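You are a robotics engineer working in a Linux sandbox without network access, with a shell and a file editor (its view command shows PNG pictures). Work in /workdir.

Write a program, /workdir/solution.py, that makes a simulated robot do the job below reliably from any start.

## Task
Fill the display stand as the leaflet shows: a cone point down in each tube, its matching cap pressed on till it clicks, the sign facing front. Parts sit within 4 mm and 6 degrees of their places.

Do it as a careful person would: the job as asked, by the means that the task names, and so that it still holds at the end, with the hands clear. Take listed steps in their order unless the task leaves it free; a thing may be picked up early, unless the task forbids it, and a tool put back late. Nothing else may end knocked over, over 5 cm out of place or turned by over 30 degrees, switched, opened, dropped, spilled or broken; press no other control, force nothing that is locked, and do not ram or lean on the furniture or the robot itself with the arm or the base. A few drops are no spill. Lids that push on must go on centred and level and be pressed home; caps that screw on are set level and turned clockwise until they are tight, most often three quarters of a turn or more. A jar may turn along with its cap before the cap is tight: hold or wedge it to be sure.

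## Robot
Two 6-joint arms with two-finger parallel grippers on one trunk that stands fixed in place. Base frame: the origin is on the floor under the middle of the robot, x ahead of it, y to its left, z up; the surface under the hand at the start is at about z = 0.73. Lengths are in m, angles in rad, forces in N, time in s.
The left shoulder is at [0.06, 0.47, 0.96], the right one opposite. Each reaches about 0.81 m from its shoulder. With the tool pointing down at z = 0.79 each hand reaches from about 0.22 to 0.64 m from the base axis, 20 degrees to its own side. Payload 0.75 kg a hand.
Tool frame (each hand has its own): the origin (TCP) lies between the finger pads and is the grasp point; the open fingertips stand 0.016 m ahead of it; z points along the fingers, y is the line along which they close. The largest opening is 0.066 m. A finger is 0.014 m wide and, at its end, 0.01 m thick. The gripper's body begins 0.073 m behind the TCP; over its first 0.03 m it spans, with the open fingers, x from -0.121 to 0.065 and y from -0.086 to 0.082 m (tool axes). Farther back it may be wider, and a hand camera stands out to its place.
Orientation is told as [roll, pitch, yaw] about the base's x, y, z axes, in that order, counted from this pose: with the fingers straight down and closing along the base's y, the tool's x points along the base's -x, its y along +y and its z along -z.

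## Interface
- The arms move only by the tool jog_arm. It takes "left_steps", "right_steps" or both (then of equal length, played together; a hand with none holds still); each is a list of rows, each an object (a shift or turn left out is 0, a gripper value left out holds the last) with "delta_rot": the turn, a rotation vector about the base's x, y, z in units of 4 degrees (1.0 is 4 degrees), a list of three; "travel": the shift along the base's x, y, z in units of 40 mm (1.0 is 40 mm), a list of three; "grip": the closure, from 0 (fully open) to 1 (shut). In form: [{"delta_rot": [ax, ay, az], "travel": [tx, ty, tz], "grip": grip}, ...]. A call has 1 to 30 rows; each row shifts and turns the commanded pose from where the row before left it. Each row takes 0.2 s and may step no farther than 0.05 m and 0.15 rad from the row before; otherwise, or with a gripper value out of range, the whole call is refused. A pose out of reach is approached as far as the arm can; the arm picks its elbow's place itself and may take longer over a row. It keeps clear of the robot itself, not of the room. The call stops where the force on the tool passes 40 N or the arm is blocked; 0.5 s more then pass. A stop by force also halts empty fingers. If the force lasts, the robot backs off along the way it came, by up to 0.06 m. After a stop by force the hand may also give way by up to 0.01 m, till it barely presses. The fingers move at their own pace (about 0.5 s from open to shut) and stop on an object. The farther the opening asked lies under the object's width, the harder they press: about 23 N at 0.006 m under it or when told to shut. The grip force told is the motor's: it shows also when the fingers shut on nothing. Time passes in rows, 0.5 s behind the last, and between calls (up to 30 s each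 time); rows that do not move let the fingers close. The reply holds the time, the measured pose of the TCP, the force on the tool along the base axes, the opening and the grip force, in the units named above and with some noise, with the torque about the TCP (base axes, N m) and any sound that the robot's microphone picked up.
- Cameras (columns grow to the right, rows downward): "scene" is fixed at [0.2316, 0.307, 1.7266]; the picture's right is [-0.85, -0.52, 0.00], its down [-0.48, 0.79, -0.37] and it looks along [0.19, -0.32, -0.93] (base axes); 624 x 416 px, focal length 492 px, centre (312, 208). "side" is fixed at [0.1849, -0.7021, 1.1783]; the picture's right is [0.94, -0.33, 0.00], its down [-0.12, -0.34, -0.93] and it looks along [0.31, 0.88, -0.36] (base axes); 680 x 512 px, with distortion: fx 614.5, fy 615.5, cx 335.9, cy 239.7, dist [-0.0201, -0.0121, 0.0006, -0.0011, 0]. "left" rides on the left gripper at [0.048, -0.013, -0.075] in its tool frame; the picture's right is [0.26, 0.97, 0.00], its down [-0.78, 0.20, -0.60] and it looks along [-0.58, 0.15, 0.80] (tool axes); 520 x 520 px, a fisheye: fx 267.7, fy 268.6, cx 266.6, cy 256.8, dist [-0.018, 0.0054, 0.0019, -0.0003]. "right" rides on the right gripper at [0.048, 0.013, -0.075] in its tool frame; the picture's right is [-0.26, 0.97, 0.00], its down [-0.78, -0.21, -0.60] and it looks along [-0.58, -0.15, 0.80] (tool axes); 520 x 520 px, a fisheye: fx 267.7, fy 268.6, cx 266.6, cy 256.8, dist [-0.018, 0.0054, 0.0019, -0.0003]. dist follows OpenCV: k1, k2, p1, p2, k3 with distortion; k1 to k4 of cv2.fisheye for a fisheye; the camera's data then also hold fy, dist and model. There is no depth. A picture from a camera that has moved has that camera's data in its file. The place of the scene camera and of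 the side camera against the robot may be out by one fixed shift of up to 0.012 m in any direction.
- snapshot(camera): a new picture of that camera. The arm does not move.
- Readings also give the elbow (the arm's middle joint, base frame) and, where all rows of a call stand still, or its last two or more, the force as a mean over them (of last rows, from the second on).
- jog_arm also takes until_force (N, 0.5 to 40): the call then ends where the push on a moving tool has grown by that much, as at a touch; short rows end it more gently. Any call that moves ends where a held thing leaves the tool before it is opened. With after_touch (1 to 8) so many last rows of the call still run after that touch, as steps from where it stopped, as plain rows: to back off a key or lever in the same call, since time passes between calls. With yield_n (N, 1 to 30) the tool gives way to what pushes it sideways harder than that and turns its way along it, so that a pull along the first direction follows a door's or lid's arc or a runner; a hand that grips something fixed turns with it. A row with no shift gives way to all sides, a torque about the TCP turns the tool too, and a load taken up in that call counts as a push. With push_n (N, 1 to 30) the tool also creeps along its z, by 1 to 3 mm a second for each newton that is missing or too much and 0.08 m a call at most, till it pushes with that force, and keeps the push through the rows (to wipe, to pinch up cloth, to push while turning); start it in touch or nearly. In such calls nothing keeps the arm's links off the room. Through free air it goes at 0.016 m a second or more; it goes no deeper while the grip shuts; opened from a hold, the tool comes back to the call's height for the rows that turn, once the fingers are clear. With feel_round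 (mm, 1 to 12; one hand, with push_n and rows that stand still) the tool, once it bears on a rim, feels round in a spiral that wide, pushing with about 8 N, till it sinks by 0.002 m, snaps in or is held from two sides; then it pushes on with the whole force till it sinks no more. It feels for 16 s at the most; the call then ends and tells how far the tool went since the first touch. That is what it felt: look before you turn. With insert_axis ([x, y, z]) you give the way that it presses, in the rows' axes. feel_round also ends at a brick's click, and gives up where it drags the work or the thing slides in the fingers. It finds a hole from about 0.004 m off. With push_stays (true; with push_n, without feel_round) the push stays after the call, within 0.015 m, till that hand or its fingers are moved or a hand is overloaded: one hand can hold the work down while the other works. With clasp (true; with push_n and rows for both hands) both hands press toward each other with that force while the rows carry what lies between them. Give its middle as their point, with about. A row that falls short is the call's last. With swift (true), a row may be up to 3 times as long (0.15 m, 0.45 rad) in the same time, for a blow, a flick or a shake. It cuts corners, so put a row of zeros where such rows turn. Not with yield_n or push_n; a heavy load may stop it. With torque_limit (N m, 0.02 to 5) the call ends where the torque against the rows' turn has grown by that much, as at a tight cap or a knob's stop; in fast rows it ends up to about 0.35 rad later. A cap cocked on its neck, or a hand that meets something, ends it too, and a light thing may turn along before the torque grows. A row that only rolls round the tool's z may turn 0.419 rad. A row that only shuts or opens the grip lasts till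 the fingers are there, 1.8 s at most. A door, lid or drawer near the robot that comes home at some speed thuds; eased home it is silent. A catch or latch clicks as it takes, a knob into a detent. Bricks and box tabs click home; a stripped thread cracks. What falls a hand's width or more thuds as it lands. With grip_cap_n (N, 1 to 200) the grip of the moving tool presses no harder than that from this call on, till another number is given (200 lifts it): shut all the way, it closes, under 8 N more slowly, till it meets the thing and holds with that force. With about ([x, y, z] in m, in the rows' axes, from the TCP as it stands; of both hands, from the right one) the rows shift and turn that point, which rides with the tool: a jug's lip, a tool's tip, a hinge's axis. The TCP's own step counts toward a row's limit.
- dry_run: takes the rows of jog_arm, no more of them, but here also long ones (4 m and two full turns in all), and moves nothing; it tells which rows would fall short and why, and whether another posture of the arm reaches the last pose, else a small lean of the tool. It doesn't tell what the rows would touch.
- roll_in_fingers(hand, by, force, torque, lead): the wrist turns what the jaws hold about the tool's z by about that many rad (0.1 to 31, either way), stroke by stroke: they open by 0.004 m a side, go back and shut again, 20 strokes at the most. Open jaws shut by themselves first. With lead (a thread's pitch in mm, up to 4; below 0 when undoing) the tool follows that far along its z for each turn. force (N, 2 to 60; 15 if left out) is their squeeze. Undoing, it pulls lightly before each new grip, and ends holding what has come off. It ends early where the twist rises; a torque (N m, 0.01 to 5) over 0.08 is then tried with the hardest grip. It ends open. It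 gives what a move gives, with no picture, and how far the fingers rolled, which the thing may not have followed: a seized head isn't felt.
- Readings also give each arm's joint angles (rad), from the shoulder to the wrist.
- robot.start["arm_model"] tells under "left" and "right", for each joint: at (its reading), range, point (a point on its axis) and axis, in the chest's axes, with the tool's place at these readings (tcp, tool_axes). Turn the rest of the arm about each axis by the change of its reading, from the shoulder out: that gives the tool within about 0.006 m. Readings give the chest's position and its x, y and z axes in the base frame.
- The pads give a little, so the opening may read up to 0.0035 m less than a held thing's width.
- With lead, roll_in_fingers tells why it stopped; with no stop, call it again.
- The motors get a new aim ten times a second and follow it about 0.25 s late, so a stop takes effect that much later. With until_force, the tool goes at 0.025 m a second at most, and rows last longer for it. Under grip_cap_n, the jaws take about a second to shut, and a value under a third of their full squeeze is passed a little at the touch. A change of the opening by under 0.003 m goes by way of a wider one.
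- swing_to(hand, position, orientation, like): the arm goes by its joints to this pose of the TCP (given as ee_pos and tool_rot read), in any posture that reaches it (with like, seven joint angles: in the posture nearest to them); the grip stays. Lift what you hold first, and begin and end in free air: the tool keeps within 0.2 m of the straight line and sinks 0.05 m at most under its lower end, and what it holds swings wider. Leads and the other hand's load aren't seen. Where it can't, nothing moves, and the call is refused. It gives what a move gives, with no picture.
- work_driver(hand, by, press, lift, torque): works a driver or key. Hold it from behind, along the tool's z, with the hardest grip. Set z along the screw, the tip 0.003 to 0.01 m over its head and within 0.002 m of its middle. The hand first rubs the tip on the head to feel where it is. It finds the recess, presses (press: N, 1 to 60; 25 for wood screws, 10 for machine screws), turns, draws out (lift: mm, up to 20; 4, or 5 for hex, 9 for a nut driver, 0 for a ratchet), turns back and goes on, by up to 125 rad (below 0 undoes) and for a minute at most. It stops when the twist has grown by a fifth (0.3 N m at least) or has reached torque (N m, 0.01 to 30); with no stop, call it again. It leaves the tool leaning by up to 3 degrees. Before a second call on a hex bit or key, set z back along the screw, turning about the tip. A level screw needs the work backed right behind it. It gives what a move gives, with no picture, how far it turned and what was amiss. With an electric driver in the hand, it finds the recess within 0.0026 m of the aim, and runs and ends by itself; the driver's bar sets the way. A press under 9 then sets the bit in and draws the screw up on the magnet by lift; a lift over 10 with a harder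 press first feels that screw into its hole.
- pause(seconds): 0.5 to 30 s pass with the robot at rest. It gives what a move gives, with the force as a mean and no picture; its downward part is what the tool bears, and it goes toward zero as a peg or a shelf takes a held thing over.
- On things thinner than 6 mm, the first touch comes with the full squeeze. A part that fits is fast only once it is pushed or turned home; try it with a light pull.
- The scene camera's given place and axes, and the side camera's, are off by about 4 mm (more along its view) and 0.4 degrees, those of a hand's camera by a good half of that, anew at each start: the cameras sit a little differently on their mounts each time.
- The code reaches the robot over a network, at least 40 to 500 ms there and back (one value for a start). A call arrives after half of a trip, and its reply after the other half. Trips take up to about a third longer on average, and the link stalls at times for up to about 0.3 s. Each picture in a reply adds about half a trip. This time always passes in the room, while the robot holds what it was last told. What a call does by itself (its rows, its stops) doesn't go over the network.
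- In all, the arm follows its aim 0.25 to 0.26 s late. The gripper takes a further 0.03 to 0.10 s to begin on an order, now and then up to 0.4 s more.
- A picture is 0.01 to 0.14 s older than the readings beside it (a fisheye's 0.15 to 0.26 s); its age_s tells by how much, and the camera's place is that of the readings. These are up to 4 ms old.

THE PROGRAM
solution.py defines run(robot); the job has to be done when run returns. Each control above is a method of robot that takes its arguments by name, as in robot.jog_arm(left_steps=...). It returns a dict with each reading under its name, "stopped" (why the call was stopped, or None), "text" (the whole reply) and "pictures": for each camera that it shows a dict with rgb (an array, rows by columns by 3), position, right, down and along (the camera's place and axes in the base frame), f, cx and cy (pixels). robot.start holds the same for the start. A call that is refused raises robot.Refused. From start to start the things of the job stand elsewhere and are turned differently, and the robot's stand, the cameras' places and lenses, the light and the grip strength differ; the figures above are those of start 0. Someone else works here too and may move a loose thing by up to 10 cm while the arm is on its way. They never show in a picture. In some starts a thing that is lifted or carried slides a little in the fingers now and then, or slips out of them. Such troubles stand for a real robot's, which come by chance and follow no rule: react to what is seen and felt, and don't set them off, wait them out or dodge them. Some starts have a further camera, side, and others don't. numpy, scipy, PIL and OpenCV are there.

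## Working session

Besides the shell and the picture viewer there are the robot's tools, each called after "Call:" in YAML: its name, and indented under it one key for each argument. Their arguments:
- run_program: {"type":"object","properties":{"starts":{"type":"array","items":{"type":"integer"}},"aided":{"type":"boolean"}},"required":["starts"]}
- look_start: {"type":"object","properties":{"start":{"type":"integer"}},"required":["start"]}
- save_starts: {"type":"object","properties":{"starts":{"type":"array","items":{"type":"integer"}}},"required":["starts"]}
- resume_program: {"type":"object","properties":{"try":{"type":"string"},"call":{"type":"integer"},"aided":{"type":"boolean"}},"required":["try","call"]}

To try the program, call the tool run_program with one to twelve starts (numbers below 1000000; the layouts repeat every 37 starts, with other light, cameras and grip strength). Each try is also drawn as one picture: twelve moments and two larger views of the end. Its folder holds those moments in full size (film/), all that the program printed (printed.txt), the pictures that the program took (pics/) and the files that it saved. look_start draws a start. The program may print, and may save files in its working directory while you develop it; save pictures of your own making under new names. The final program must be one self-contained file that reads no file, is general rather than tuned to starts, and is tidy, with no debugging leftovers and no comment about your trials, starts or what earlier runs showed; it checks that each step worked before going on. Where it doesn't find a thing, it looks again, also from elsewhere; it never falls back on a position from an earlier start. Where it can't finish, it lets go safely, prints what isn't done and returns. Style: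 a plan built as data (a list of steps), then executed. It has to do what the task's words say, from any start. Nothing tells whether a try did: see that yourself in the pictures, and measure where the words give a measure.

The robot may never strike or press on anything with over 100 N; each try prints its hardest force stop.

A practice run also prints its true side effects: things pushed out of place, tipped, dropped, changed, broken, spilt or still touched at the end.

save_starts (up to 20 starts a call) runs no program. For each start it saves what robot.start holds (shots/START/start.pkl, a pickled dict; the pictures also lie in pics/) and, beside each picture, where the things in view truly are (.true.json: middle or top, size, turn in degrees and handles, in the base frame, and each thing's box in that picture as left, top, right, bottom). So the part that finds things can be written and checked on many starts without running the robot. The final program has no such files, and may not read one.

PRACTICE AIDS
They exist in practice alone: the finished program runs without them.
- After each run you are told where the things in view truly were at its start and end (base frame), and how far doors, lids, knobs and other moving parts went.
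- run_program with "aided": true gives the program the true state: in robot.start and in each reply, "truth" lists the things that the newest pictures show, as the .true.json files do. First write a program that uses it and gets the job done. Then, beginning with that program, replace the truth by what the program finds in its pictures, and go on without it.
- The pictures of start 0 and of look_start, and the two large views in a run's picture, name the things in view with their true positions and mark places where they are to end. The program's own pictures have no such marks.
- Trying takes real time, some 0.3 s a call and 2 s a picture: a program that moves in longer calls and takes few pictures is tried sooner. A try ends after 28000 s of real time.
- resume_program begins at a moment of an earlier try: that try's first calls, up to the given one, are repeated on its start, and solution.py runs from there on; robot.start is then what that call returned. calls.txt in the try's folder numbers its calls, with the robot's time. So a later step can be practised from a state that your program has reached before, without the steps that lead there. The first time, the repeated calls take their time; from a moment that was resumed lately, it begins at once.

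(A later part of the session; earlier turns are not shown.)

```bash
cd /workdir; cat src/g_arm.py src/d_shapes.py
```

```text
from f_find import *  # DEV

# ------------------------------------------------------------------ moving
#
# A joint stays put till its aim leaves a band of friction, and then trails the aim by the band's edge.
# The aims are given with that lag added; the lag is learnt from where the joints come to rest.

RESTING_LAG = np.array([0.0, -0.024, -0.006, 0.0, 0.0, 0.0])
COMMAND_DOUBT = np.array([0.003, 0.003, 0.005, 0.006, 0.01, 0.006])
STIFFNESS = np.array([100.0, 250.0, 225.0, 15.0, 37.0, 10.0])
ROW_SHIFT, ROW_TURN = 0.048, 0.145
FAST, SLOW, CREEP = 0.03, 0.008, 0.003


def extent(way):
    """The length of a shift and turn, the turn counted at the end of a lever."""
    return max(np.linalg.norm(way[:3]), 0.2 * np.linalg.norm(way[3:]), 1e-6)


def eased(length, step):
    """The shares of a way after each row, slowing toward its end."""
    shares, left = [], length
    while left > 0:
        left = left - min(step, left / 2) if left > min(step, CREEP) else 0.0
        shares.append(1 - left / length)
    return np.array(shares)


class Arm:
    def __init__(self, robot, world, side):
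        self.robot, self.world, self.side, self.hand = robot, world, side, world.hands[side]
        self.sounds = ""
        self.take(robot.start)
        self.command = forward(side, self.hand.q + RESTING_LAG)
        self.way = np.zeros(6)
        self.trim = np.zeros(12)
        self.trim_cov = np.diag(np.r_[COMMAND_DOUBT, [0.002] * 6, [0.001] * 6] ** 2)

    def take(self, reply):
        """Keep the readings of a reply."""
        side = self.side
        angles = joints_from_reading(side, reply[side + "_joint angles"])
        R = Rotation.from_euler("xyz", reply[side + "_tool_rot"]).as_matrix() @ TOOL_DOWN
        self.read_pose(pose(R, reply[side + "_ee_pos"]), angles)
        self.hand.opening = reply[side + "_grip_width"]
        self.squeeze = reply[side + "_gripper_force"]  # DEV
        self.sounds += str(reply.get("heard") or "")
        self.reply = reply

    @property
    def clicked(self):
        """Whether a cap has been heard to snap on, and not to pop off since."""
        return self.sounds.rfind("snap") > self.sounds.rfind("pop")

    def read_pose(self, T, near):
        q = inverse(self.side, T, near)
        self.hand.read(q if q is not None and np.abs(q - near).max() < 0.05 else near)

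    def look(self):
        picture = Picture(self.robot.snapshot(camera=self.side)["pictures"][self.side])
        self.read_pose(picture.T @ inv(CAMERA_MOUNT[self.side]), self.hand.q)
        self.hand.wander()
        trace("look", arm=self, picture=picture)  # DEV
        return HandView(self.hand, picture)

    def lag(self, q, way):
        torque = weight_torques(self.side, q)
        middle = [0, -0.0076 - 0.0024 * torque[1], -0.006, -0.01 * torque[3], -0.005 * torque[4], 0]
        half = [0.0026, 0.0102 + 0.0012 * torque[1], 0.005, 0.003, 0.004, 0.004]
        return middle + self.trim[:6] + way * (half + self.trim[6:])

    def learn(self, distance):
        """Narrow the commanded pose and the lags from where the joints have come to rest."""
        q = self.hand.q
        aims = inverse(self.side, self.command, q)
        if aims is None:
            return
        self.trim_cov[6:12, 6:12] += np.eye(6) * 0.001 ** 2 * min(distance / 0.1, 2.0)
        H = np.hstack([-np.linalg.pinv(jacobian(self.side, q), 1e-2), np.eye(6), np.diag(self.way)])
        miss = aims - q - self.lag(q, self.way)
        noise = np.where(np.abs(self.way) > 0.99, [0.001, 0.0015, 0.002, 0.003, 0.003, 0.003], 0.03)
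        gain = np.linalg.solve(H @ self.trim_cov @ H.T + np.diag(noise ** 2), H @ self.trim_cov).T
        change = gain @ miss
        self.trim_cov -= gain @ H @ self.trim_cov
        self.command, self.trim = nudged(self.command, change[:6]), self.trim + change[6:]

    def play(self, commands, grip=None, **options):
        """Send commanded poses as rows."""
        rows = []
        for T in commands:
            way = gap(self.command, T)
            n = int(max(np.linalg.norm(way[:3]) / ROW_SHIFT, np.linalg.norm(way[3:]) / ROW_TURN)) + 1
            row = {"travel": (way[:3] / n / 0.04).tolist(), "delta_rot": (np.degrees(way[3:]) / n / 4).tolist()}
            rows += [row if grip is None else {**row, "grip": float(np.clip(grip, 0, 1))}] * n
            self.command = T
        for k in range(0, len(rows), 30):
            try:
                self.take(self.robot.jog_arm(**{self.side + "_steps": rows[k:k + 30]}, **options))
            except self.robot.Refused as refusal:
                self.forget_command()
                raise Trouble(f"a move was refused: {refusal}") from refusal
            trace("jog", arm=self, rows=rows[k:k + 30], options=options)  # DEV
            if self.reply["stopped"]:
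                self.forget_command()
                raise Trouble("the arm was stopped: " + self.reply["stopped"])

    def forget_command(self):
        self.way = np.zeros(6)
        self.command = forward(self.side, self.hand.q + self.lag(self.hand.q, self.way))
        self.trim_cov[:6, :6] += np.diag((3 * COMMAND_DOUBT) ** 2)

    def straight_path(self, goals, steps):
        """Joint readings, a row apart, along straight lines through true tool poses."""
        path = [self.hand.q]
        for goal, step in zip(goals, np.broadcast_to(steps, len(goals))):
            end = self.hand.joints_for(goal, path[-1])
            if end is None:
                raise Trouble("a pose is out of reach")
            start = forward(self.side, path[-1])
            way = gap(start, forward(self.side, end))
            for share in eased(extent(way), step):
                path.append(inverse(self.side, nudged(start, way * share), path[-1]))
                if path[-1] is None:
                    raise Trouble("the way leads out of reach")

    def arched_path(self, goal, arch):
        """Joint readings, a row apart, that go evenly to a true tool pose while the shoulder rises and falls."""
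        start, end = self.hand.q, self.hand.joints_for(goal)
        if end is None:
            raise Trouble("a pose is out of reach")
        t = np.linspace(0, np.pi, 30)
        path = start + np.outer(1 - np.cos(t), end - start) / 2
        path[:, 1] -= arch * np.sin(t)
        path[:, 4] = np.minimum(path[:, 4] + arch * np.sin(t) * np.cos(path[:, 3]).clip(0), JOINT_HIGH[4] - 0.05)
        poses = [forward(self.side, q) for q in path]
        along = np.cumsum([0] + [extent(gap(A, B)) for A, B in zip(poses, poses[1:])])
        marks = along[-1] * np.r_[0, eased(along[-1], FAST)]
        return np.column_stack([np.interp(marks, along, angles) for angles in path.T])

    def follow(self, path, opening=None, touching=False):
        """Take the joints along a path. With touching, the tool may be held short of its end."""
        commands = []
        for before, q in zip(path, path[1:]):
            way = np.clip(0.9 * self.way + (q - before) / 0.001, -1, 1)
            if np.abs(way - self.way).max() > 1.2:
                commands.append(forward(self.side, before + self.lag(before, way)))
            commands.append(forward(self.side, q + self.lag(q, way)))
            self.way = way
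        self.play(commands, None if opening is None else 1 - opening / FULL_OPENING)
        miss = gap(forward(self.side, path[-1]), forward(self.side, self.hand.q))
        trace("move", arm=self, miss=miss, touching=touching)  # DEV
        if touching:
            return
        if extent(miss) > 0.02:
            self.forget_command()
            raise Trouble("the arm fell short")
        self.learn(np.linalg.norm(np.diff(path, axis=0), axis=1).sum() / 2)

    def move(self, *goals, step=FAST, **how):
        """Go straight through true tool poses; step is the length of a row, one for all or one for each."""
        self.follow(self.straight_path(goals, step), **how)

    def settle(self, goal, tolerance):
        """Come to rest this near to a true tool pose, as far as friction allows."""
        for _ in range(3):
            if extent(gap(goal, self.hand.pose())) < tolerance:
                return
            self.move(goal, step=CREEP)

    def give(self, point):
        """How far a point that rides with the tool goes aside for each length that a load lifts it."""
        J = jacobian(self.side, self.hand.q)
        J = J[:3] + np.cross(J[3:].T, point - self.hand.pose()[:3, 3]).T
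        way = J @ (J[2] / STIFFNESS)
        return way * [1, 1, 0] / max(way[2], np.linalg.norm(way[:2]))

    def press(self, T, point, forces):
        """Bear down on a point with these forces, a row each, aiming the joints so that the tool keeps the pose T."""
        q = self.hand.joints_for(T, self.hand.q)
        J = jacobian(self.side, q)
        torque = J.T @ np.r_[-UP, np.cross(point - T[:3, 3], -UP)]
        self.way = np.clip(np.linalg.lstsq(J, np.r_[-UP, 0, 0, 0], rcond=1e-2)[0] / 0.5, -1, 1)
        self.play([forward(self.side, q + self.lag(q, self.way) + force * torque / STIFFNESS) for force in forces])

    def jaws(self, opening, force=None):
        options = {} if force is None else {"grip_cap_n": force}
        self.play([self.command], 1 - opening / FULL_OPENING, **options)
from c_edges import *  # DEV

# ------------------------------------------------------------------ shapes
#
# Each shape stands on the origin of its own axes, z up; faint is the contrast at which its edges begin to count.

TABLE = 0.73


def lattice(low, high, z, step):
    """Points that cover a level rectangle."""
    xs, ys = (np.linspace(a, b, int((b - a) / step) + 2) for a, b in zip(low[:2], high[:2]))
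    return np.array([(x, y, z) for x in xs for y in ys])


class Block:
    """Boxes with an outline, patches of colour to know them by, and the seats that hold parts."""

    faint = 0.04

    def __init__(self, boxes, edges, patches, seats=(), symmetry=2):
        self.boxes = np.array(boxes, float)
        self.edges, self.patches, self.symmetry = edges, patches, symmetry
        self.seats = np.array(seats, float)
        self.height = self.boxes[:, 1, 2].max()
        self.skin = np.concatenate([edges[:, 0]] + [lattice(low, high, high[2], 0.012) for low, high in self.boxes])
        self.top_edges = edges[(np.abs(edges[:, 1, 2]) < 0.01) & (edges[:, 0, 2] > 0.01)]

    def outline(self, eye):
        return self.edges[~self.hides(eye, self.edges[:, 0], slack=0.0004, lift=0.002)]

    def hides(self, eye, P, slack=-0.001, lift=0.0):
        sunk = np.any([np.all((P > low + 1e-4) & (P < high - 1e-4), -1) for low, high in self.boxes], 0)
        P = P + lift * sunk[..., None] * UP
        return np.any([behind_box(eye, P, low, high, slack) for low, high in self.boxes], 0)

    def width(self, G):
        """The width between jaws that have the pose G."""
        return float(np.ptp(self.boxes[0], axis=0)[np.argmax(np.abs(G[:3, 1]))])


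class Rod:
    """A round part, straight or tapered; rim is -1 where its ends always look brighter than what is behind them."""

    def __init__(self, height, r_foot, r_top, faint, rim=0.0):
        self.height, self.r_foot, self.r_top, self.faint, self.rim = height, r_foot, r_top, faint, rim
        self.skin = np.concatenate([ring(k * height * UP, r_foot + k * (r_top - r_foot), n=10)[:, 0]
                                    for k in np.linspace(0, 1, int(height / 0.008) + 2)])

    def outline(self, eye):
        top, toward = self.height * UP, np.arctan2(eye[1], eye[0])
        parts = [flanks(eye, 0 * UP, top, self.r_foot, self.r_top, step=0.005)]
        for centre, radius, whole in ((top, self.r_top, eye[2] > self.height), (0 * UP, self.r_foot, eye[2] < 0)):
            if whole:
                parts.append(ring(centre, radius, n=24))
            elif np.hypot(eye[0], eye[1]) > 1.2 * radius:
                parts.append(ring(centre, radius, self.rim, n=10, start=toward - 1.3, sweep=2.6))
        return np.concatenate(parts)

    def hides(self, eye, P):
        return behind_rod(eye, P, 0 * UP, self.height * UP, max(self.r_foot, self.r_top) + 0.001)

    def width(self, G):
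        return 2 * float(np.interp(apply(G, PINCH)[2], (0, self.height), (self.r_foot, self.r_top)))


class Leaflet:
    """An A3 sheet that leans back on its easel, facing -y, with the origin under its plan of the stand."""

    lean, symmetry, height, faint = 0.5, 1, 0.266, 0.04

    def __init__(self):
        corners = self.on_sheet([(-0.064, 0.0105), (0.064, 0.0105), (0.064, 0.117), (-0.064, 0.117)])
        rim = self.on_sheet([(-0.334, 0.297), (-0.334, 0), (0.086, 0), (0.086, 0.297)])
        middle = corners.mean(0)
        panel = [line(a, b, unit((a + b) / 2 - middle)) for a, b in zip(corners, np.roll(corners, 1, 0))]
        self.edges = np.concatenate(panel + [line(a, b, step=0.01) for a, b in zip(rim, rim[1:])])
        self.top_edges = np.concatenate([panel[0][::3], panel[1], panel[2][::3], panel[3]])
        self.dots = self.on_sheet([(u, v) for v in (0.052, 0.095) for u in (-0.039, 0, 0.039)])
        self.patches = [("dark", self.on_sheet([(u, v) for u in np.linspace(-0.056, 0.056, 7) for v in (0.032, 0.074)])),
                        ("paper", self.on_sheet([(u, v) for u in (-0.072, 0.074) for v in (0.032, 0.074)]))]
        self.skin = self.on_sheet(lattice((-0.334, 0), (0.086, 0.297), 0, 0.015)[:, :2])

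    def on_sheet(self, uv):
        return np.asarray(uv) @ [[1, 0, 0], [0, np.sin(self.lean), np.cos(self.lean)]] + 0.005 * UP

    def outline(self, eye):
        return self.edges

    def hides(self, eye, P):
        R = rot([-self.lean, 0, 0])
        return behind_box(eye @ R, P @ R, (-0.334, -0.003, 0), (0.086, 0.003, 0.302), -0.002)


def stand_shape():
    """Three tiers, lowest at the front (-y): a slot for the sign, then two rows of holes."""
    half = 0.075
    profile = [(-0.06, 0), (-0.06, 0.016), (-0.036, 0.016), (-0.036, 0.036),
               (0.012, 0.036), (0.012, 0.056), (0.06, 0.056), (0.06, 0)]
    holes = np.array([(x, y, z) for y, z in ((-0.012, 0.036), (0.036, 0.056)) for x in (-0.046, 0, 0.046)])
    edges = [line((-half, *profile[k]), (half, *profile[k])) for k in (1, 3, 5, 6)]
    edges += [line((x, *a), (x, *b)) for x in (-half, half) for a, b in zip(profile, profile[1:])]
    edges += [ring(hole - 0.0016 * UP, 0.0101, bright=1) for hole in holes]
    boxes = [((-half, y, 0), (half, 0.06, z)) for y, z in profile[1:6:2]]
    between = np.concatenate([holes + [x, 0, 0] for x in (-0.02, 0.02)] + [holes[:3] * [1.4, 0, 0] + [0, -0.048, 0.016]])
    return Block(boxes, np.concatenate(edges), [("green", between)], holes - 0.0278 * UP, symmetry=1)


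def rack_shape(half, height, colour, seats, hole=0.0):
    low, high = np.array([-half[0], -half[1], 0]), np.array([half[0], half[1], height])
    rims = [ring(np.array([x, y, height]), hole, n=12) for x, y, _ in seats if hole]
    return Block([(low, high)], np.concatenate([box_edges(low, high)] + rims),
                 [(colour, lattice(low + 0.007, high - 0.007, height, 0.04))], seats)


def sign_shape():
    low, high = (-0.045, -0.0015, 0), (0.045, 0.0015, 0.042)
    corners = [line((x, low[1], z), (x, high[1], z), step=0.001) for x in (low[0], high[0]) for z in (low[2], high[2])]
    return Block([(low, high)], np.concatenate([box_edges(low, high, step=0.003)] + corners), [])


STAND = stand_shape()
TUBE_RACK = rack_shape((0.072, 0.048), 0.0305, "slate",
                       [(x, y, 0.006) for y in (-0.023, 0.023) for x in (-0.046, 0, 0.046)], hole=0.01)
CONE_RACK = rack_shape((0.0417, 0.0712), 0.034, "brown",
                       [(x, y, 0.008) for y in (-0.045, 0, 0.045) for x in (-0.019, 0.019)])
SIGN_HOLDER = rack_shape((0.055, 0.025), 0.0148, "brown", [(0, 0, 0.006)])
SIGN = sign_shape()
LEAFLET = Leaflet()
TUBE = Rod(0.117, 0.0095, 0.0095, faint=0.015, rim=-1)
CONE = Rod(0.109, 0.0033, 0.0067, faint=0.025)
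CAP = Rod(0.015, 0.0118, 0.0118, faint=0.025)
for _n in "STAND TUBE_RACK CONE_RACK SIGN_HOLDER SIGN LEAFLET TUBE CONE CAP".split(): globals()[_n].tag = _n  # DEV
Block.__reduce__ = Rod.__reduce__ = Leaflet.__reduce__ = lambda self: self.tag  # DEV

# The hand, in the tool's axes. The fingers lie a little off the tool's axis, toward the camera.

FINGER_X = 0.0038
FINGER_END = 0.016
PINCH = np.array([FINGER_X, 0.0, 0.008])
FULL_OPENING = 0.066
CAMERA_MOUNT = {"left": pose(rot([-0.544, -0.4185, 1.264]), [0.0477, -0.0127, -0.0755]),
                "right": pose(rot([-0.448, -0.5825, 1.759]), [0.0477, 0.0127, -0.0755])}
HAND_BALLS = np.array([(0, 0, -0.01, 0.025), (0, 0, -0.05, 0.045), (0, 0.04, -0.11, 0.06), (0, -0.04, -0.11, 0.06),
                       (0.05, 0, -0.09, 0.035), (-0.085, 0, -0.12, 0.05), (0, 0, -0.17, 0.045)])


def frustum(*sections):
    """The corners of rectangles (x0, x1, y0, y1, z)."""
    return np.array([(x, y, z) for x0, x1, y0, y1, z in sections for x in (x0, x1) for y in (y0, y1)])


def hand_hulls(opening):
    """Convex pieces of the hand, the fingers' first."""
    finger = [frustum((-0.0048, 0.0048, 0, 0.002, FINGER_END), (-0.0253, 0.017, 0.0056, 0.027, -0.04)),
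              frustum((-0.028, 0.02, 0.005, 0.026, -0.04), (-0.028, 0.025, 0.006, 0.028, -0.05),
                      (-0.028, 0.024, 0.008, 0.032, -0.075))]
    hulls = [(piece + [FINGER_X, opening / 2, 0]) * [1, s, 1] for piece in finger for s in (1, -1)]
    boxes = [(-0.023, 0.026, -0.085, 0.085, -0.074, -0.107), (-0.042, 0.024, -0.02, 0.02, -0.08, -0.15),
             (0.026, 0.065, -0.026, 0.026, -0.076, -0.1), (-0.035, 0.035, -0.035, 0.035, -0.145, -0.225)]
    back_camera = frustum((-0.121, -0.1, -0.024, 0.024, -0.088), (-0.121, -0.04, -0.024, 0.024, -0.1),
                          (-0.121, -0.04, -0.024, 0.024, -0.148))
    return hulls + [back_camera] + [frustum((*box[:4], box[4]), (*box[:4], box[5])) for box in boxes]


def finger_outline(eye, opening):
    """The edges of the fingertips that stand out against the table."""
    edges = []
    for s in (1, -1):
        def at(x, y, z):
            return FINGER_X + x, s * (opening / 2 + y), z
        out = np.array([0.0, s, 0.0])
        edges.append(line(at(0.0048, 0.0019, FINGER_END), at(0.0104, 0.0143, -0.012), out, 0.002))
        if s * eye[1] < opening / 2 - 0.003:
            edges.append(line(at(-0.0048, -0.0001, FINGER_END), at(-0.0253, 0.0056, -0.04), -out, 0.0025))
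            edges.append(line(at(-0.004, -0.0001, FINGER_END), at(0.004, -0.0001, FINGER_END), -out, 0.0015))
    return np.concatenate(edges)
```

```bash
cd /workdir; cat src/h_plan.py; cat held.py; cat dump.py
```

```text
from g_arm import *  # DEV

# ---------------------------------------------------------------- planning

PLATFORM_EDGE, PLATFORM_TOP = 0.18, 0.857
SAFE_LOW = np.array([-2.0, -1.7, -1.05, -2.7, 0.2, -2.98])
SAFE_HIGH = np.array([2.0, 1.17, 1.48, 2.7, 2.16, 2.98])
SPARE = np.array([0.0, 0.06, 0.16, 0.1, 0.08, 0.12])
ALL_WAYS = unit([way for way in itertools.product((-1, 0, 1), repeat=3) if any(way)])
SPINS = np.radians(np.arange(-180, 180, 12))
TILTS = np.radians(np.arange(-60, 85, 5))
MEETING_POINT = np.array([0.38, 0.0, 1.02])


@dataclass(frozen=True)
class Grip:
    """How a kind of part is held: the pinch's depth under its top, the jaws' force and their openings."""
    depth: float
    force: float
    to_take: float
    to_let_go: float


GRIPS = {TUBE: Grip(0.014, 20, 0.033, 0.033), CONE: Grip(0.010, 6, 0.028, 0.028),
         CAP: Grip(0.002, 200, 0.038, 0.038), SIGN: Grip(0.006, 200, 0.02, 0.012)}


def grasp(shape, spin, tilt, aside=0.0, lower=0.0):
    """A tool pose, in a part's axes, that pinches it."""
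    R = tool_axes(spin, tilt)
    return pose(R, np.array([aside, 0, shape.height - GRIPS[shape].depth - lower]) - R @ PINCH)


def tilt_cost(tilt):
    """The camera sees a held part's foot best when the fingers tilt a little away from it."""
    return 1.5 * (tilt - 0.25) ** 2 + (1.0 if tilt < -0.01 else 0.0)


@lru_cache
def grasps(shape, spare=False):
    """(cost, grasp) pairs for a kind of part, the best first; spare ones only serve to hand it over."""
    if shape is SIGN:
        ways = [(tilt_cost(tilt) / 3, grasp(SIGN, spin, tilt, aside))
                for tilt in TILTS[6:-2] for spin in (0, np.pi) for aside in (-0.038, 0, 0.038)]
    else:
        ways = [(tilt_cost(tilt) + (shape is CAP) * 3 * tilt ** 2, grasp(shape, 0, tilt)) for tilt in TILTS]
    if spare and shape is SIGN:
        ways += [(1.0, grasp(SIGN, spin, np.pi, aside, lower=0.03)) for spin in (0, np.pi) for aside in (-0.038, 0.038)]
    if spare and shape in (TUBE, CONE):
        ways += [(1.0, grasp(shape, 0, tilt, lower=0.05)) for tilt in np.radians(np.arange(50, 140, 10))]
    return sorted(ways, key=first)


def spun(T, spin):
    return T @ flat_pose(0, 0, spin, 0)


def spins(shape, T):
    """The turns about its own axis that leave a part at T the same, with the jaws closing level."""
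    return (0.0,) if shape is SIGN else SPINS if T[2, 2] > 0.9 else (0.0, np.pi)


def backed(T, distance):
    return T @ pose(None, -distance * UP)


class Hull:
    """A convex piece, grown by a padding."""

    def __init__(self, corners, padding=0.0):
        hull = ConvexHull(corners)
        self.corners, self.padding = corners[hull.vertices], padding
        self.normals = np.r_[np.unique(hull.equations[:, :3].round(2), axis=0), ALL_WAYS]
        self.reach = (self.corners @ self.normals.T).max(0) + padding
        self.wire = np.concatenate([np.linspace(corners[a], corners[b], 6) for a, b, _ in hull.simplices])

    def distance(self, P):
        near = P[np.all((P > self.corners.min(0) - 0.04) & (P < self.corners.max(0) + 0.04), 1)]
        return (near @ self.normals.T - self.reach).max(1).min(initial=0.04)


@lru_cache
def hand_solid(opening):
    """The hand's hulls; those away from the fingertips are less well known."""
    return [Hull(corners, padding) for corners, padding in zip(hand_hulls(opening), [0, 0, 0.002, 0.002] + [0.004] * 5)]


def loaded(shape, local):
    """The hulls of a hand with a part in it."""
    return hand_solid(round(shape.width(inv(local)), 3)) + [Hull(apply(local, shape.skin))]


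def wire(T, hulls):
    return apply(T, np.concatenate([hull.wire for hull in hulls]))


def lowest(T, hulls):
    return min(apply(T, hull.corners)[:, 2].min() - hull.padding for hull in hulls)


class Room:
    """The things that an arm has to keep clear of."""

    def __init__(self, world, but=(), more=np.zeros((0, 3))):
        bodies = [b for b in world.bodies if not isinstance(b.parent, Hand)]
        self.hands = list(world.hands.values())
        self.points = np.concatenate([more] + [apply(b.pose(), b.shape.skin) for b in bodies if b not in but])
        self.ceiling = max([TABLE + 0.125] + [b.top[2] for b in bodies if b.shape is not LEAFLET]) + 0.014

    def raised(self, T, hulls):
        """A tool pose lifted till the hulls can pass over everything."""
        return shifted(T, max(self.ceiling - lowest(T, hulls), 0) * UP)

    def free_spots(self):
        """(cost, pose) pairs for places on the table that are clear of everything, those between the arms first."""
        spots = lattice((0.24, -0.4), (0.6, 0.4), TABLE, 0.04)
        spots = spots[cKDTree(self.points[:, :2]).query(spots[:, :2])[0] > 0.05]
        return sorted(((5 * np.hypot(x - 0.3, 2 * y), pose(None, (x, y, z))) for x, y, z in spots), key=first)

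    def clearance(self, side, q, T, hulls):
        _, places, read = chain(side, q)
        P = apply(inv(T), self.points)
        P = P[np.linalg.norm(P - [0, 0, -0.07], axis=1) < 0.24]
        edges, forearm = wire(read, hulls), np.linspace(places[2], places[4], 8)
        return min(min(hull.distance(P) for hull in hulls), lowest(T, hulls) - TABLE + 0.004,
                   np.maximum(edges[:, 0] - PLATFORM_EDGE, edges[:, 2] - PLATFORM_TOP).min(),
                   np.linalg.norm(self.points[::7, None] - forearm, axis=-1).min(initial=1.0) - 0.045)

    def squeeze_cost(self, hand, T, hulls, least):
        room = self.clearance(hand.side, rough_joints(hand, T), T, hulls)
        return np.inf if room < least else 3 * max(1 - (room - least) / 0.008, 0) ** 2

    def cheapest(self, hand, poses, hulls, load, limit, margin=1.0):
        """The cost and index of the best of some tool poses, from which the hand must also be able to rise with a load."""
        costs = [posture_cost(hand, T, margin) for T in poses]
        best = limit, None
        for k in np.argsort(costs):
            if costs[k] >= best[0]:
                break
            cost = max(costs[k], posture_cost(hand, self.raised(poses[k], load), margin))
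            if cost < best[0]:
                cost += self.squeeze_cost(hand, poses[k], hulls, least=0.003 * margin)
            if cost < best[0]:
                best = cost, k
        return best if best[1] is not None else (np.inf, None)


def rough_joints(hand, T):
    if np.linalg.norm(T[:3, 3] - HAND_LENGTH * T[:3, 2] - SHOULDER[hand.side]) > 0.6:
        return None
    q = inverse(hand.side, T)
    return None if q is None else q - hand.world.x[hand.offsets]


def posture_cost(hand, T, margin=1.0):
    """Low where the wrist is untwisted and well bent and the elbow is not stretched; plans keep a margin to spare."""
    q = rough_joints(hand, T)
    if q is None or np.any(q < SAFE_LOW + margin * SPARE) or np.any(q > SAFE_HIGH - margin * SPARE):
        return np.inf
    return 0.2 * q[3] ** 2 + 0.1 * q[5] ** 2 + 6 * max(0.65 - q[4], 0) ** 2 + 5 * max(-0.55 - q[2], 0) ** 2


def plan_taking(room, hand, shape, T, G, limit=np.inf):
    """The cost of taking a part that has the pose T by a grasp, and that grasp in its best spin about the part."""
    options = [flat_pose(0, 0, spin, 0) @ G for spin in spins(shape, T)]
    cost, k = room.cheapest(hand, [T @ G for G in options], hand_solid(GRIPS[shape].to_take), loaded(shape, inv(G)), limit)
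    return cost, None if k is None else options[k]


def taking_cost(room, shape, T):
    best = np.inf
    for (cost, G), hand in itertools.product(grasps(shape), room.hands):
        best = min(best, cost + plan_taking(room, hand, shape, T, G, best - cost)[0]) if cost < best else best
    return best


def plan_placing(room, hand, shape, G, targets, limit=np.inf, margin=1.0):
    """The cost of the best (cost, pose) target for a part held by a grasp, with its index and the part's spin in it."""
    best = np.inf, None, None
    for index, (extra, target) in enumerate(targets):
        options = spins(shape, target)
        cost, k = room.cheapest(hand, [spun(target, spin) @ G for spin in options], hand_solid(GRIPS[shape].to_let_go),
                                loaded(shape, inv(G)), min(limit, best[0]) - extra, margin)
        if k is not None:
            best = cost + extra, index, options[k]
    return best


def plan_ends(room, shape, targets, limit=np.inf):
    """Each (cost, hand, grasp, target's index) by which a part can be held at a target, the best first."""
    ends = [(cost, hand, G, plan_placing(room, hand, shape, G, targets, limit - cost))
            for (cost, G), hand in itertools.product(grasps(shape), room.hands)]
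    return sorted(((cost + more, hand, G, index) for cost, hand, G, (more, index, _) in ends if index is not None), key=first)


def plan_move(room, shape, T, targets, limit=np.inf):
    """The cost of the best way for one hand to bring a part from the pose T to a target, and that way: [(hand, grasp)]."""
    best = np.inf, None
    for (cost, G), hand in itertools.product(grasps(shape), room.hands):
        if cost >= limit:
            break
        taking, G = plan_taking(room, hand, shape, T, G, limit - cost)
        if G is not None:
            cost += taking + plan_placing(room, hand, shape, G, targets, limit - cost - taking)[0]
            if cost < limit:
                limit, best = cost, (cost, [(hand, G)])
    return best


def plan_carry(room, part, targets, limit=np.inf):
    """Like plan_move, for a part where it is, which may be in a hand."""
    if not isinstance(part.parent, Hand):
        return plan_move(room, part.shape, part.pose(), targets, limit)
    G = inv(part.local_pose())
    return plan_placing(room, part.parent, part.shape, G, targets, limit, margin=0.0)[0], [(part.parent, G)]


def plan_staging(room, part, targets, limit=np.inf):
    """Like plan_carry, with a stop on the table for a new grasp: (None, the part's pose there)."""
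    best = np.inf, None
    for _, spot in room.free_spots()[:12]:
        cost, there = plan_carry(room, part, [(2.0, spot)], limit)
        more, onward = plan_move(room, part.shape, spot, targets, limit - cost) if cost < limit else (np.inf, None)
        if cost + more < limit:
            limit, best = cost + more - 0.5, (cost + more, there + [(None, spot)] + onward)
    return best


def approach(hand, T):
    """The poses by which a hand comes to T in a hand-over; the first gives its camera a view from aside."""
    return [T @ pose(None, [0, SIDE[hand.side] * aside, -back]) for aside, back in ((0.05, 0.07), (0, 0.035), (0, 0))]


def hands_apart(shape, A, taker, B, margin):
    """Whether two hands keep clear of each other while one comes to a part by the grasp B and the other leaves A."""
    if np.linalg.norm(apply(A, PINCH) - apply(B, PINCH)) < 0.03 or A[:3, 2] @ B[:3, 2] > 0.65 - 0.05 * margin:
        return False
    hulls = hand_solid(GRIPS[shape].to_take)
    for giving, taking in [(A, T) for T in approach(taker, B)[::-1]] + [(backed(A, back), B) for back in (0.035, 0.07)]:
        edges = wire(inv(giving) @ taking, hulls)
        if any(hull.distance(edges) < 0.005 + 0.004 * margin for hull in hulls):
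            return False
    return True


def plan_meeting(shape, giver, A, taker, B, margin=1.0):
    """The cost of a hand-over in the air between the arms, the part's pose in it and the taker's grasp."""
    best = np.inf, None, None
    for spin in (0.0,) if shape is SIGN else np.arange(4) * np.pi / 2:
        G = flat_pose(0, 0, spin, 0) @ B
        if not hands_apart(shape, A, taker, G, margin):
            continue
        across = unit(A[:3, 2] - G[:3, 2]) * SIDE[giver.side]
        aside = unit(np.cross(across, [0.3, 0.5, 0.8]))
        axes, middle = np.array([aside, across, np.cross(aside, across)]), (apply(A, PINCH) + apply(G, PINCH)) / 2
        for turn in SPINS:
            R = rot([0, turn, 0]) @ axes
            T = pose(R, MEETING_POINT - R @ middle)
            cost = posture_cost(giver, T @ A, margin)
            if cost < best[0]:
                cost += posture_cost(taker, T @ G, margin) + 0.5 * (2 + T[2, :3] @ (A[:3, 2] + G[:3, 2]))
            if cost < best[0] and (posture_cost(giver, backed(T @ A, 0.07), margin)
                                   + posture_cost(taker, approach(taker, T @ G)[0], margin) < np.inf):
                best = cost, T, G
    return best


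def plan_relay(room, part, targets, limit=np.inf):
    """Like plan_carry, by up to three hand-overs."""
    shape = part.shape
    options = [(cost, hand, G) for cost, G in grasps(shape, True) for hand in room.hands]
    ends = [end[:3] for end in plan_ends(room, shape, targets, limit)]
    if isinstance(part.parent, Hand):
        routes = [(0.0, [(part.parent, inv(part.local_pose()))])]
    else:
        taken = [(cost, hand, *plan_taking(room, hand, shape, part.pose(), G)) for cost, hand, G in options]
        routes = [(cost + more, [(hand, G)]) for cost, hand, more, G in taken if G is not None]

    def handed_on(routes, takers):
        longer, routes = [], sorted(routes, key=first)
        for cost, hand, G in takers:
            for so_far, route in routes:
                more, _, B = plan_meeting(shape, *route[-1], hand, G) if route[-1][0] is not hand else (np.inf, None, None)
                if B is not None:
                    longer.append((so_far + cost + more + 1, route + [(hand, B)]))
                    break
        return longer

    best = np.inf, None
    for handed in range(3):
        if not routes or not ends or (handed and best[0] < min(routes, key=first)[0] + ends[0][0] + 4):
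            break
        routes = handed_on(routes, options) if handed else routes
        best = min([best] + handed_on(routes, ends), key=first)
    return best


def plan_view(room, hand, point, far, turn=0.0, tilt=0.0, subject=None):
    """A tool pose above everything, about this far from a point, from which the camera has it in view; or None."""
    toward, hulls = point - SHOULDER[hand.side], hand_solid(FULL_OPENING)
    best = np.inf, None
    for more, off in itertools.product(np.radians(np.arange(0, 70, 7)), (0, -0.35, 0.35, -0.7, 0.7)):
        R = tool_axes(np.arctan2(toward[1], toward[0]) + turn + off, tilt + more)
        T = room.raised(pose(R, point - R @ [0, 0, far]), hulls)
        cost = more + 2 * abs(off) + posture_cost(hand, T)
        if cost < best[0] and subject:
            cost += 6 * hand.world.hidden((T @ hand.lens())[:3, 3], apply(subject.pose(), subject.shape.skin), subject).mean()
        if cost < best[0]:
            cost += room.squeeze_cost(hand, T, hulls, least=0.015)
        if cost < best[0]:
            best = cost, T
    return best[1]


def plan_route(room, arm, goal, hulls):
    """A joint path to a true tool pose that keeps the hulls over everything, or as high as they are at its ends."""
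    hand = arm.hand
    floor = min(room.ceiling, lowest(hand.pose(), hulls), lowest(goal, hulls)) - 0.004
    for arch in (0.0, 0.04, 0.08, 0.14, 0.22, 0.32, 0.45):
        path = arm.arched_path(goal, arch)
        poses = [hand.pose(q=q) for q in path]
        if all(lowest(T, hulls) > floor and room.clearance(hand.side, q, T, hulls) > 0.004 for q, T in zip(path, poses)):
            return path
    raise Trouble("there is no clear way")
from exp import *
import tracer,builtins,pickle
def carries(run):
    out=[]; last=None; touched=False
    for e in tracer.read(run):
        if e['kind']=='move' and e['touching']: touched=True
        if e['kind']!='look': continue
        W=pickle.loads(e['world']); b=[(i,b) for i,b in enumerate(W.things) if isinstance(b.parent,Hand) and b.parent.side==e['side']]
        if not b: continue
        if (b[0][0],e['side'])!=last: last=b[0][0],e['side']; out.append((b[0][1].name,b[0][0],[])); touched=False
        out[-1][2].append((touched,e)); touched=False
    return out
def replay(c,show=None):
    name,i,L=c; o=[]; keep=None; ims=[]
    for touched,e in L:
        W,V=tracer.view(e); b=W.things[i]
        if keep is None: T0=b.local_pose()
        else:
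            b.local,b.pivot,x,P=keep; W.reset(b.slot,np.zeros(6)); W.x[b.slot]=x; W.P[np.ix_(b.slot,b.slot)]=P
        N=[]; builtins.trace=lambda k,**d:N.append(d)
        ok=track(V,b,touched); keep=b.local,b.pivot,W.x[b.slot].copy(),W.P[np.ix_(b.slot,b.slot)].copy()
        T=b.local_pose(); d=apply(inv(T0),PINCH)-apply(inv(T),PINCH); s=N[-1]['sighting']
        o.append(dict(n=e['n'],touched=touched,ok=ok,kind=N[-1]['name'][:2] if len(N)>1 else '',swing=rotvec(T0[:3,:3].T@T[:3,:3])[1],d=d,share=s.share,foot=s.hits[s.foot].mean() if s.foot.any() else -1))
        if show is not None and e['n'] in show:
            px=V.picture.pixels(s.outline[:,0]); c0=(px.min(0)+px.max(0))/2; half=110; x0,y0=np.clip(c0-half,0,520-2*half).astype(int)
            im=draw(V.picture,pts=np.zeros((0,2)),scale=2,box=(x0,y0,x0+2*half,y0+2*half),gam=.8)
            for p,hit in zip(px,s.hits): cv2.circle(im,tuple(int(v) for v in (p-[x0,y0]+.5)*2),1,(0,255,0) if hit else (0,0,255),-1)
            cv2.putText(im,str(e['n']),(5,20),0,.6,(0,255,255),2); ims.append(im)
    return (o,ims) if show is not None else o
def fmt(r): return '%s%d:%s%.0f/%.1f,%.1f(%.0f,%.0f)%s'%('*' if r['touched'] else '',r['n'],r['kind'],1000*r['swing'],1000*r['d'][0],1000*r['d'][2],10*r['share'],10*r['foot'],'' if r['ok'] else '?')
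def job(a):
    run,names=a
    return [(run[-3:],c[0],replay(c)) for c in carries(run) if c[0].split()[-1] in names]
if __name__=='__main__':
    from multiprocessing import Pool
    runs=sorted(sum([glob.glob('runs/%s*'%r) for r in sys.argv[1].split(',')],[]))
    R=sum(Pool(2).map(job,[(r,sys.argv[2]) for r in runs]),[]); pickle.dump(R,open('/tmp/replay.pkl','wb'))
    first=np.array([[r[2][0]['swing'],*r[2][0]['d']] for r in R]); print(len(R),'first look mean/sd',first.mean(0).round(4),first.std(0).round(4))
    for run,name,o in R:
        if any(not r['ok'] or r['kind']=='SL' or abs(r['d'][2])>.0025 or (not r['touched'] and abs(r['swing']-p)>.04) for r,p in zip(o,[0]+[r['swing'] for r in o])): print(run,name,' '.join(map(fmt,o[:9])))
import sys
from exp import *
L=tracer.read('runs/'+sys.argv[1]); a,b=float(sys.argv[2]),float(sys.argv[3])
for e in L:
    if e['kind']=='jog' and a<=e['t']<=b:
        r=e['reply']; h=e['side']; extra=[l for l in r['text'].split('\n') if not l.startswith(('left','right','t:','chest'))]
        print(e['t'],h[0],len(e['rows']),e['options'],'T',e['T'][:3,3].round(4),'cmd',e['command'][:3,3].round(3),'q',e['q'].round(2),r[h+'_force'],r[h+'_grip_width'],r['stopped'] or '',*extra)
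```

```bash
cd /workdir; ls runs | grep ^020; for s in 118 147 145 148; do echo ---- $s; grep -n -B6 -A3 TROUBLE runs/020_start$s/log.txt | cut -c1-190 | head -60; done
```

```text
020_start118
020_start121
020_start123
020_start124
020_start125
020_start129
020_start131
020_start132
020_start134
020_start145
020_start147
020_start148
---- 118
163-  look 22 left
164-    tube rack 0.73(0.67)/153 s1.1 x -10.6 -7.8 -0.0 0.0 0.0 -27.6
165-    tube rack 0.75(0.66)/165 s0.8 x -11.2 -7.8 -0.0 0.0 0.0 -28.2
166-    find tube rack 0.48*0.65/163 at [0.456 0.296]
167-    find tube rack 0.29*0.40/168 at [0.471 0.324]
168-    find tube rack 0.27*0.26/168 at [0.481 0.279]
169:TROUBLE the tube rack is not where it was (t158)
170-   move l t163 miss -0.5 -0.7 1.2 w32.6
171-  look 23 room
172-    stand 0.94(0.97)/282 s0.8 x -7.8 -4.1 0.0 0.0 -0.0 9.8
--
698-== press a white cap on tube 5 (t665)
699-fetch white cap cost 3.76 left tilt 25 at [ 0.  0. 13.] (t665)
700-   move l t674 miss 0.6 0.3 2.9 w38.2
701-  look 100 left
702-    white cap 0.90(0.90)/52 s0.3 x -16.4 5.1 -0.0 0.0 0.0 -0.0
703-   move l t676 miss -2.0 -2.1 72.7 w38.2
704:TROUBLE the arm fell short (t676)
705-   move l t678 miss -4.5 1.8 -5.4 w38.2
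706-fetch white cap cost 3.73 left tilt 25 at [ 0.  0. 13.] (t678)
707-   move l t681 miss -1.1 0.1 -0.1 w38.2
708-   move l t682 miss -0.8 -1.1 0.9 w38.2
709-  look 101 left
710-    white cap 0.90(0.90)/52 s0.3 x -16.4 5.0 -0.0 -0.0 0.0 -0.0
711-   move l t684 miss -0.4 -1.4 69.5 w38.2
712:TROUBLE the arm fell short (t684)
713-   move l t686 miss -3.8 2.6 -5.2 w38.2
714-fetch white cap cost 3.70 left tilt 25 at [ 0.  0. 13.] (t686)
715-   move l t688 miss -0.0 -0.0 -0.6 w38.2
716-   move l t690 miss 0.5 -0.5 -0.2 w38.2
717-  look 102 left
718-    white cap 0.90(0.90)/52 s0.2 x -16.4 5.0 -0.0 -0.0 0.0 -0.0
719-   move l t692 miss -0.2 -1.2 70.5 w38.2
720:TROUBLE the arm fell short (t692)
721-   move l t694 miss -3.0 2.5 -5.8 w38.2
722-fetch white cap cost 3.69 left tilt 25 at [ 0.  0. 13.] (t694)
723-   move l t696 miss -0.1 0.4 -0.4 w38.2
---- 147
440-  look 63 left
441-    stand 0.78(0.68)/101 s0.9 x 9.6 -3.3 0.0 -0.0 0.0 8.5
442-    stand 0.78(0.68)/101 s0.2 x 9.2 -3.6 0.0 -0.0 0.0 8.8
443-    find stand 0.34*0.66/103 at [0.477 0.085]
444-    find stand 0.24*0.23/107 at [0.487 0.125]
445-    find stand 0.24*0.54/136 at [0.445 0.058]
446:TROUBLE the stand is not where it was (t397)
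447-   move l t400 miss -0.1 0.2 -1.1 w11.8
448-   move l t405 miss -0.2 0.5 0.6 w11.8
449-  look 64 room
---- 145
666-  look 95 left
667-    stand 0.94(0.97)/62 s0.7 x -3.4 -14.0 0.0 0.0 -0.0 -4.9
668-    tube rack 0.93(0.96)/28 s1.4 x -9.9 -8.6 -0.0 0.0 0.0 57.7
669-    brown cap 0.00(0.00)/52 s0.2 x -14.3 5.1 0.0 0.0 -0.0 0.0
670-    find brown cap 0.45*0.96/28 at [0.411 0.225]
671-    find brown cap 0.39*0.96/28 at [0.398 0.228]
672:TROUBLE the brown cap is not where it was (t622)
673-   move l t625 miss 0.5 0.6 -0.3 w38.3
674-fetch brown cap cost 2.03 left tilt 25 at [ 0.  0. 13.] (t625)
675-   move l t635 miss -0.5 0.3 0.0 w38.3
676-  look 96 left
677-    stand 1.00(1.00)/4 s0.1 x -3.4 -14.0 0.0 0.0 -0.0 -4.9
678-    brown cap 0.65(0.64)/52 s1.8 x -13.8 4.4 -0.0 0.0 0.0 -0.0
679-    find brown cap 0.78*0.71/52 at [0.205 0.215]
680:TROUBLE the brown cap is not where it was (t635)
681-fetch brown cap cost 2.02 left tilt 25 at [ 0.  0. 13.] (t635)
682-   jaws 38.3 F 0.1
683-   move l t638 miss -1.2 1.2 -1.4 w38.3
--
907-  look 129 right
908-    stand 0.80(0.90)/112 s1.4 x -3.0 -13.8 0.0 0.0 -0.0 -3.1
909-    cone rack 0.43(0.55)/42 s0.9 x -6.9 -8.8 -0.0 -0.0 -0.0 26.3
910-    sign 0.97(0.98)/29 s0.1 x 1.0 -0.2 -0.1 3.9 -35.4 -0.0
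911-   move r t861 miss 0.8 4.5 6.9 T w1.8
912-sign entered [1.  5.4 7.5] mouth 4.9 inside 0.0 aside [ 1.1  3.5 -0. ] slant 0.0 (t861)
913:TROUBLE the sign catches on the rim (t861)
914-   move r t863 miss -0.9 0.5 -0.4 w1.8
915-fetch sign cost 2.68 right tilt 17 at [38.  0. 36.] (t863)
916-   move r t865 miss 0.4 1.6 0.0 w1.8
---- 148
309-  look 42 left
310-    stand 0.86(0.93)/187 s3.2 x 4.0 6.2 0.0 0.0 -0.0 -29.9
311-    cone rack 0.79(0.72)/63 s0.9 x 3.2 -2.3 -0.0 -0.0 -0.0 -25.6
312-    tube 0.79(0.80)/39 s0.8 x -0.1 -0.0 0.0 -0.8 -0.6 0.0
313-    SLID [ -4.  -1. -13.   5.  -9.  -2.] tube 0.84(0.87)/45 s0.4 x -0.2 0.1 0.0 -1.2 -4.2 -0.0
314-seen [ 0.5  0.5 26.9] (t283)
315:TROUBLE the tube has missed its hole (t283)
316-   move l t286 miss -0.6 1.0 1.0 w17.8
317-fetch tube cost 0.01 left tilt 19 at [ 2.  0. 87.] (t286)
318-   move l t288 miss -0.5 0.2 -1.8 w17.8
--
980-   jaws 6.6 F 4.0
981-   move l t972 miss 2.2 1.9 -0.8 T w6.0
982-   jaws 8.2 F 0.1
983-   move l t975 miss -0.9 0.5 -1.2 w8.2
984-   jaws 12.2 F 0.0
985-   move l t979 miss 0.9 -0.4 -1.0 w12.2
986:TROUBLE the sign won't stand upright (t979)
987-   move l t981 miss 1.2 -0.6 -0.5 w12.2
988-   move l t985 miss -1.1 1.3 1.5 w66.1
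989-  look 138 left
```

```bash
cd /workdir; cat src/tracer.py; cat multi.py; cat show.py
```

```text
import pickle,copy,numpy as np,cv2,os,builtins
N=[0]; OUT=[None]; T0=[0]
def log(t):
    if OUT[0] is None: OUT[0]=open('log.txt','w',buffering=1)
    OUT[0].write(t+'\n')
def r1(v): return ' '.join('%.1f'%x for x in v)
def trace(kind,**d):
    arm=d.pop('arm',None)
    if arm is not None:
        T0[0]=arm.reply.get('t')
        d.update(side=arm.side,q=arm.hand.q.copy(),opening=arm.hand.opening,T=arm.hand.pose(),t=arm.reply.get('t'),trim=arm.trim.copy(),way=arm.way.copy(),command=arm.command.copy())
        if kind=='jog':
            d['reply']={k:v for k,v in arm.reply.items() if k not in('pictures',)}
            if arm.reply.get('heard') or arm.reply['stopped']: log('   heard %s stopped %s'%(arm.reply.get('heard'),arm.reply['stopped']))
            if 'grip' in d['rows'][-1] and len(d['rows'])==1: log('   jaws %.1f F %.1f'%(1000*arm.hand.opening,arm.squeeze))
    if kind=='move': log('   move %s t%.0f miss %s%s w%.1f'%(arm.side[0],T0[0],r1(d['miss'][:3]*1000),' T' if d['touching'] else '',1000*arm.hand.opening))
    if kind in('look','room'):
        if kind=='room': v=d.pop('view'); p=v.picture; W=v.world; d['slot']=v.slot
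        else: p=d.pop('picture'); W=arm.world
        d['world']=pickle.dumps(W); d['n']=N[0]; log('  look %d %s'%(N[0],d.get('side','room'))); N[0]+=1
        d['pic']=copy.copy(p); d['pic'].rgb=None; d['png']=cv2.imencode('.png',p.rgb)[1]
    if kind=='sight':
        s=d['sighting']; log('    %s %.2f(%.2f)/%d s%.1f x %s'%(d['name'],s.share,s.contour_share,len(s.hits),s.surprise,r1(s.x[d['slot']]*1000))); return
    if kind=='find': log('    find %s %.2f*%.2f/%d at %s'%(d['name'],d['score'],d['share'],d['n'],d['T'][:2,3].round(3))); return
    if kind=='note': log(d['text']+' (t%.0f)'%T0[0])
    d['kind']=kind
    with open('trace.pkl','ab') as f: pickle.dump(d,f)
builtins.trace=trace
def read(path):
    L=[]
    with open(path+'/trace.pkl','rb') as f:
        while True:
            try: L.append(pickle.load(f))
            except (EOFError,pickle.UnpicklingError): return L
def view(e):
    import e_world,d_shapes
    W=pickle.loads(e['world']); p=e['pic']; p.rgb=cv2.imdecode(e['png'],1)
    return W,(e_world.HandView(W.hands[e['side']],p) if e['kind']=='look' else e_world.View(W,p,e['slot']))
_view=view
def view(e):
    W,V=_view(e)
    for b in W.things:
        if not hasattr(b,'pivot'): b.pivot=np.zeros(3); b.not_at=[]
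        if not hasattr(b,'last_seen'): b.last_seen=None
    return W,V
import sys
from exp import *
import tracer
def frame(run,n,name,half=70,scale=3,gam=.8,which=None,fit=True):
    Lg=[e for e in tracer.read(glob.glob(f'runs/{run}')[0]) if e['kind'] in('look','room')]
    W,V=tracer.view(Lg[n]); C=V.camera()
    bs=[b for b in W.bodies if b.name==name]
    h=W.hands[Lg[n]['side']].pose()[:3,3]
    b=min(bs,key=lambda b:np.linalg.norm(b.top-h)-1*isinstance(b.parent,Hand)) if which is None else bs[which]
    tr=builtins.trace; builtins.trace=lambda *a,**k:None
    s=W.sight(V,b)
    px=V.picture.pixels(s.outline[:,0]) if len(s.hits) else V.picture.project(C,b.foot[None])
    c=(px.min(0)+px.max(0))/2; x0,y0=np.clip(c-half,0,520-2*half).astype(int)
    im=draw(V.picture,pts=np.zeros((0,2)),scale=scale,box=(x0,y0,x0+2*half,y0+2*half),gam=gam)
    for p,hit in zip(px,s.hits): cv2.circle(im,tuple(int(v) for v in (p-[x0,y0]+.5)*scale),1,(0,255,0) if hit else (0,0,255),-1)
    cv2.putText(im,'%s:%d'%(run[-3:],n),(5,20),0,.6,(0,255,255),2); return im
import builtins
if __name__=='__main__':
    kw=eval('dict(%s)'%(sys.argv[2] if len(sys.argv)>2 else '')); cols=kw.pop('cols',4)
    mont([frame(*a,**kw) for a in eval(sys.argv[1])],'v/m.png',cols)
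import sys
from exp import *
import tracer
def show(run,ns,box=(0,0,520,520),scale=1,cols=3,over=None,gam=.8):
    Lg=[e for e in tracer.read(glob.glob(f'runs/{run}')[0]) if e['kind'] in('look','room')]; ims=[]
    for n in ns:
        W,V=tracer.view(Lg[n]); pts=np.zeros((0,2))
        if over:
            C=V.camera()
            for b in W.bodies:
                if b.name in over:
                    T=b.pose(); o=b.shape.outline(apply(inv(T),C[:3,3])); pts=np.r_[pts,V.picture.project(C,apply(T,o[:,0]))]
        im=draw(V.picture,pts=pts,scale=scale,box=box,gam=gam); cv2.putText(im,str(n),(5,20),0,.7,(0,255,255),2); ims.append(im)
    mont(ims,'v/m.png',cols)
if __name__=='__main__':
    a=sys.argv; show(a[1],eval(a[2]),**eval('dict(%s)'%(a[3] if len(a)>3 else '')))
```

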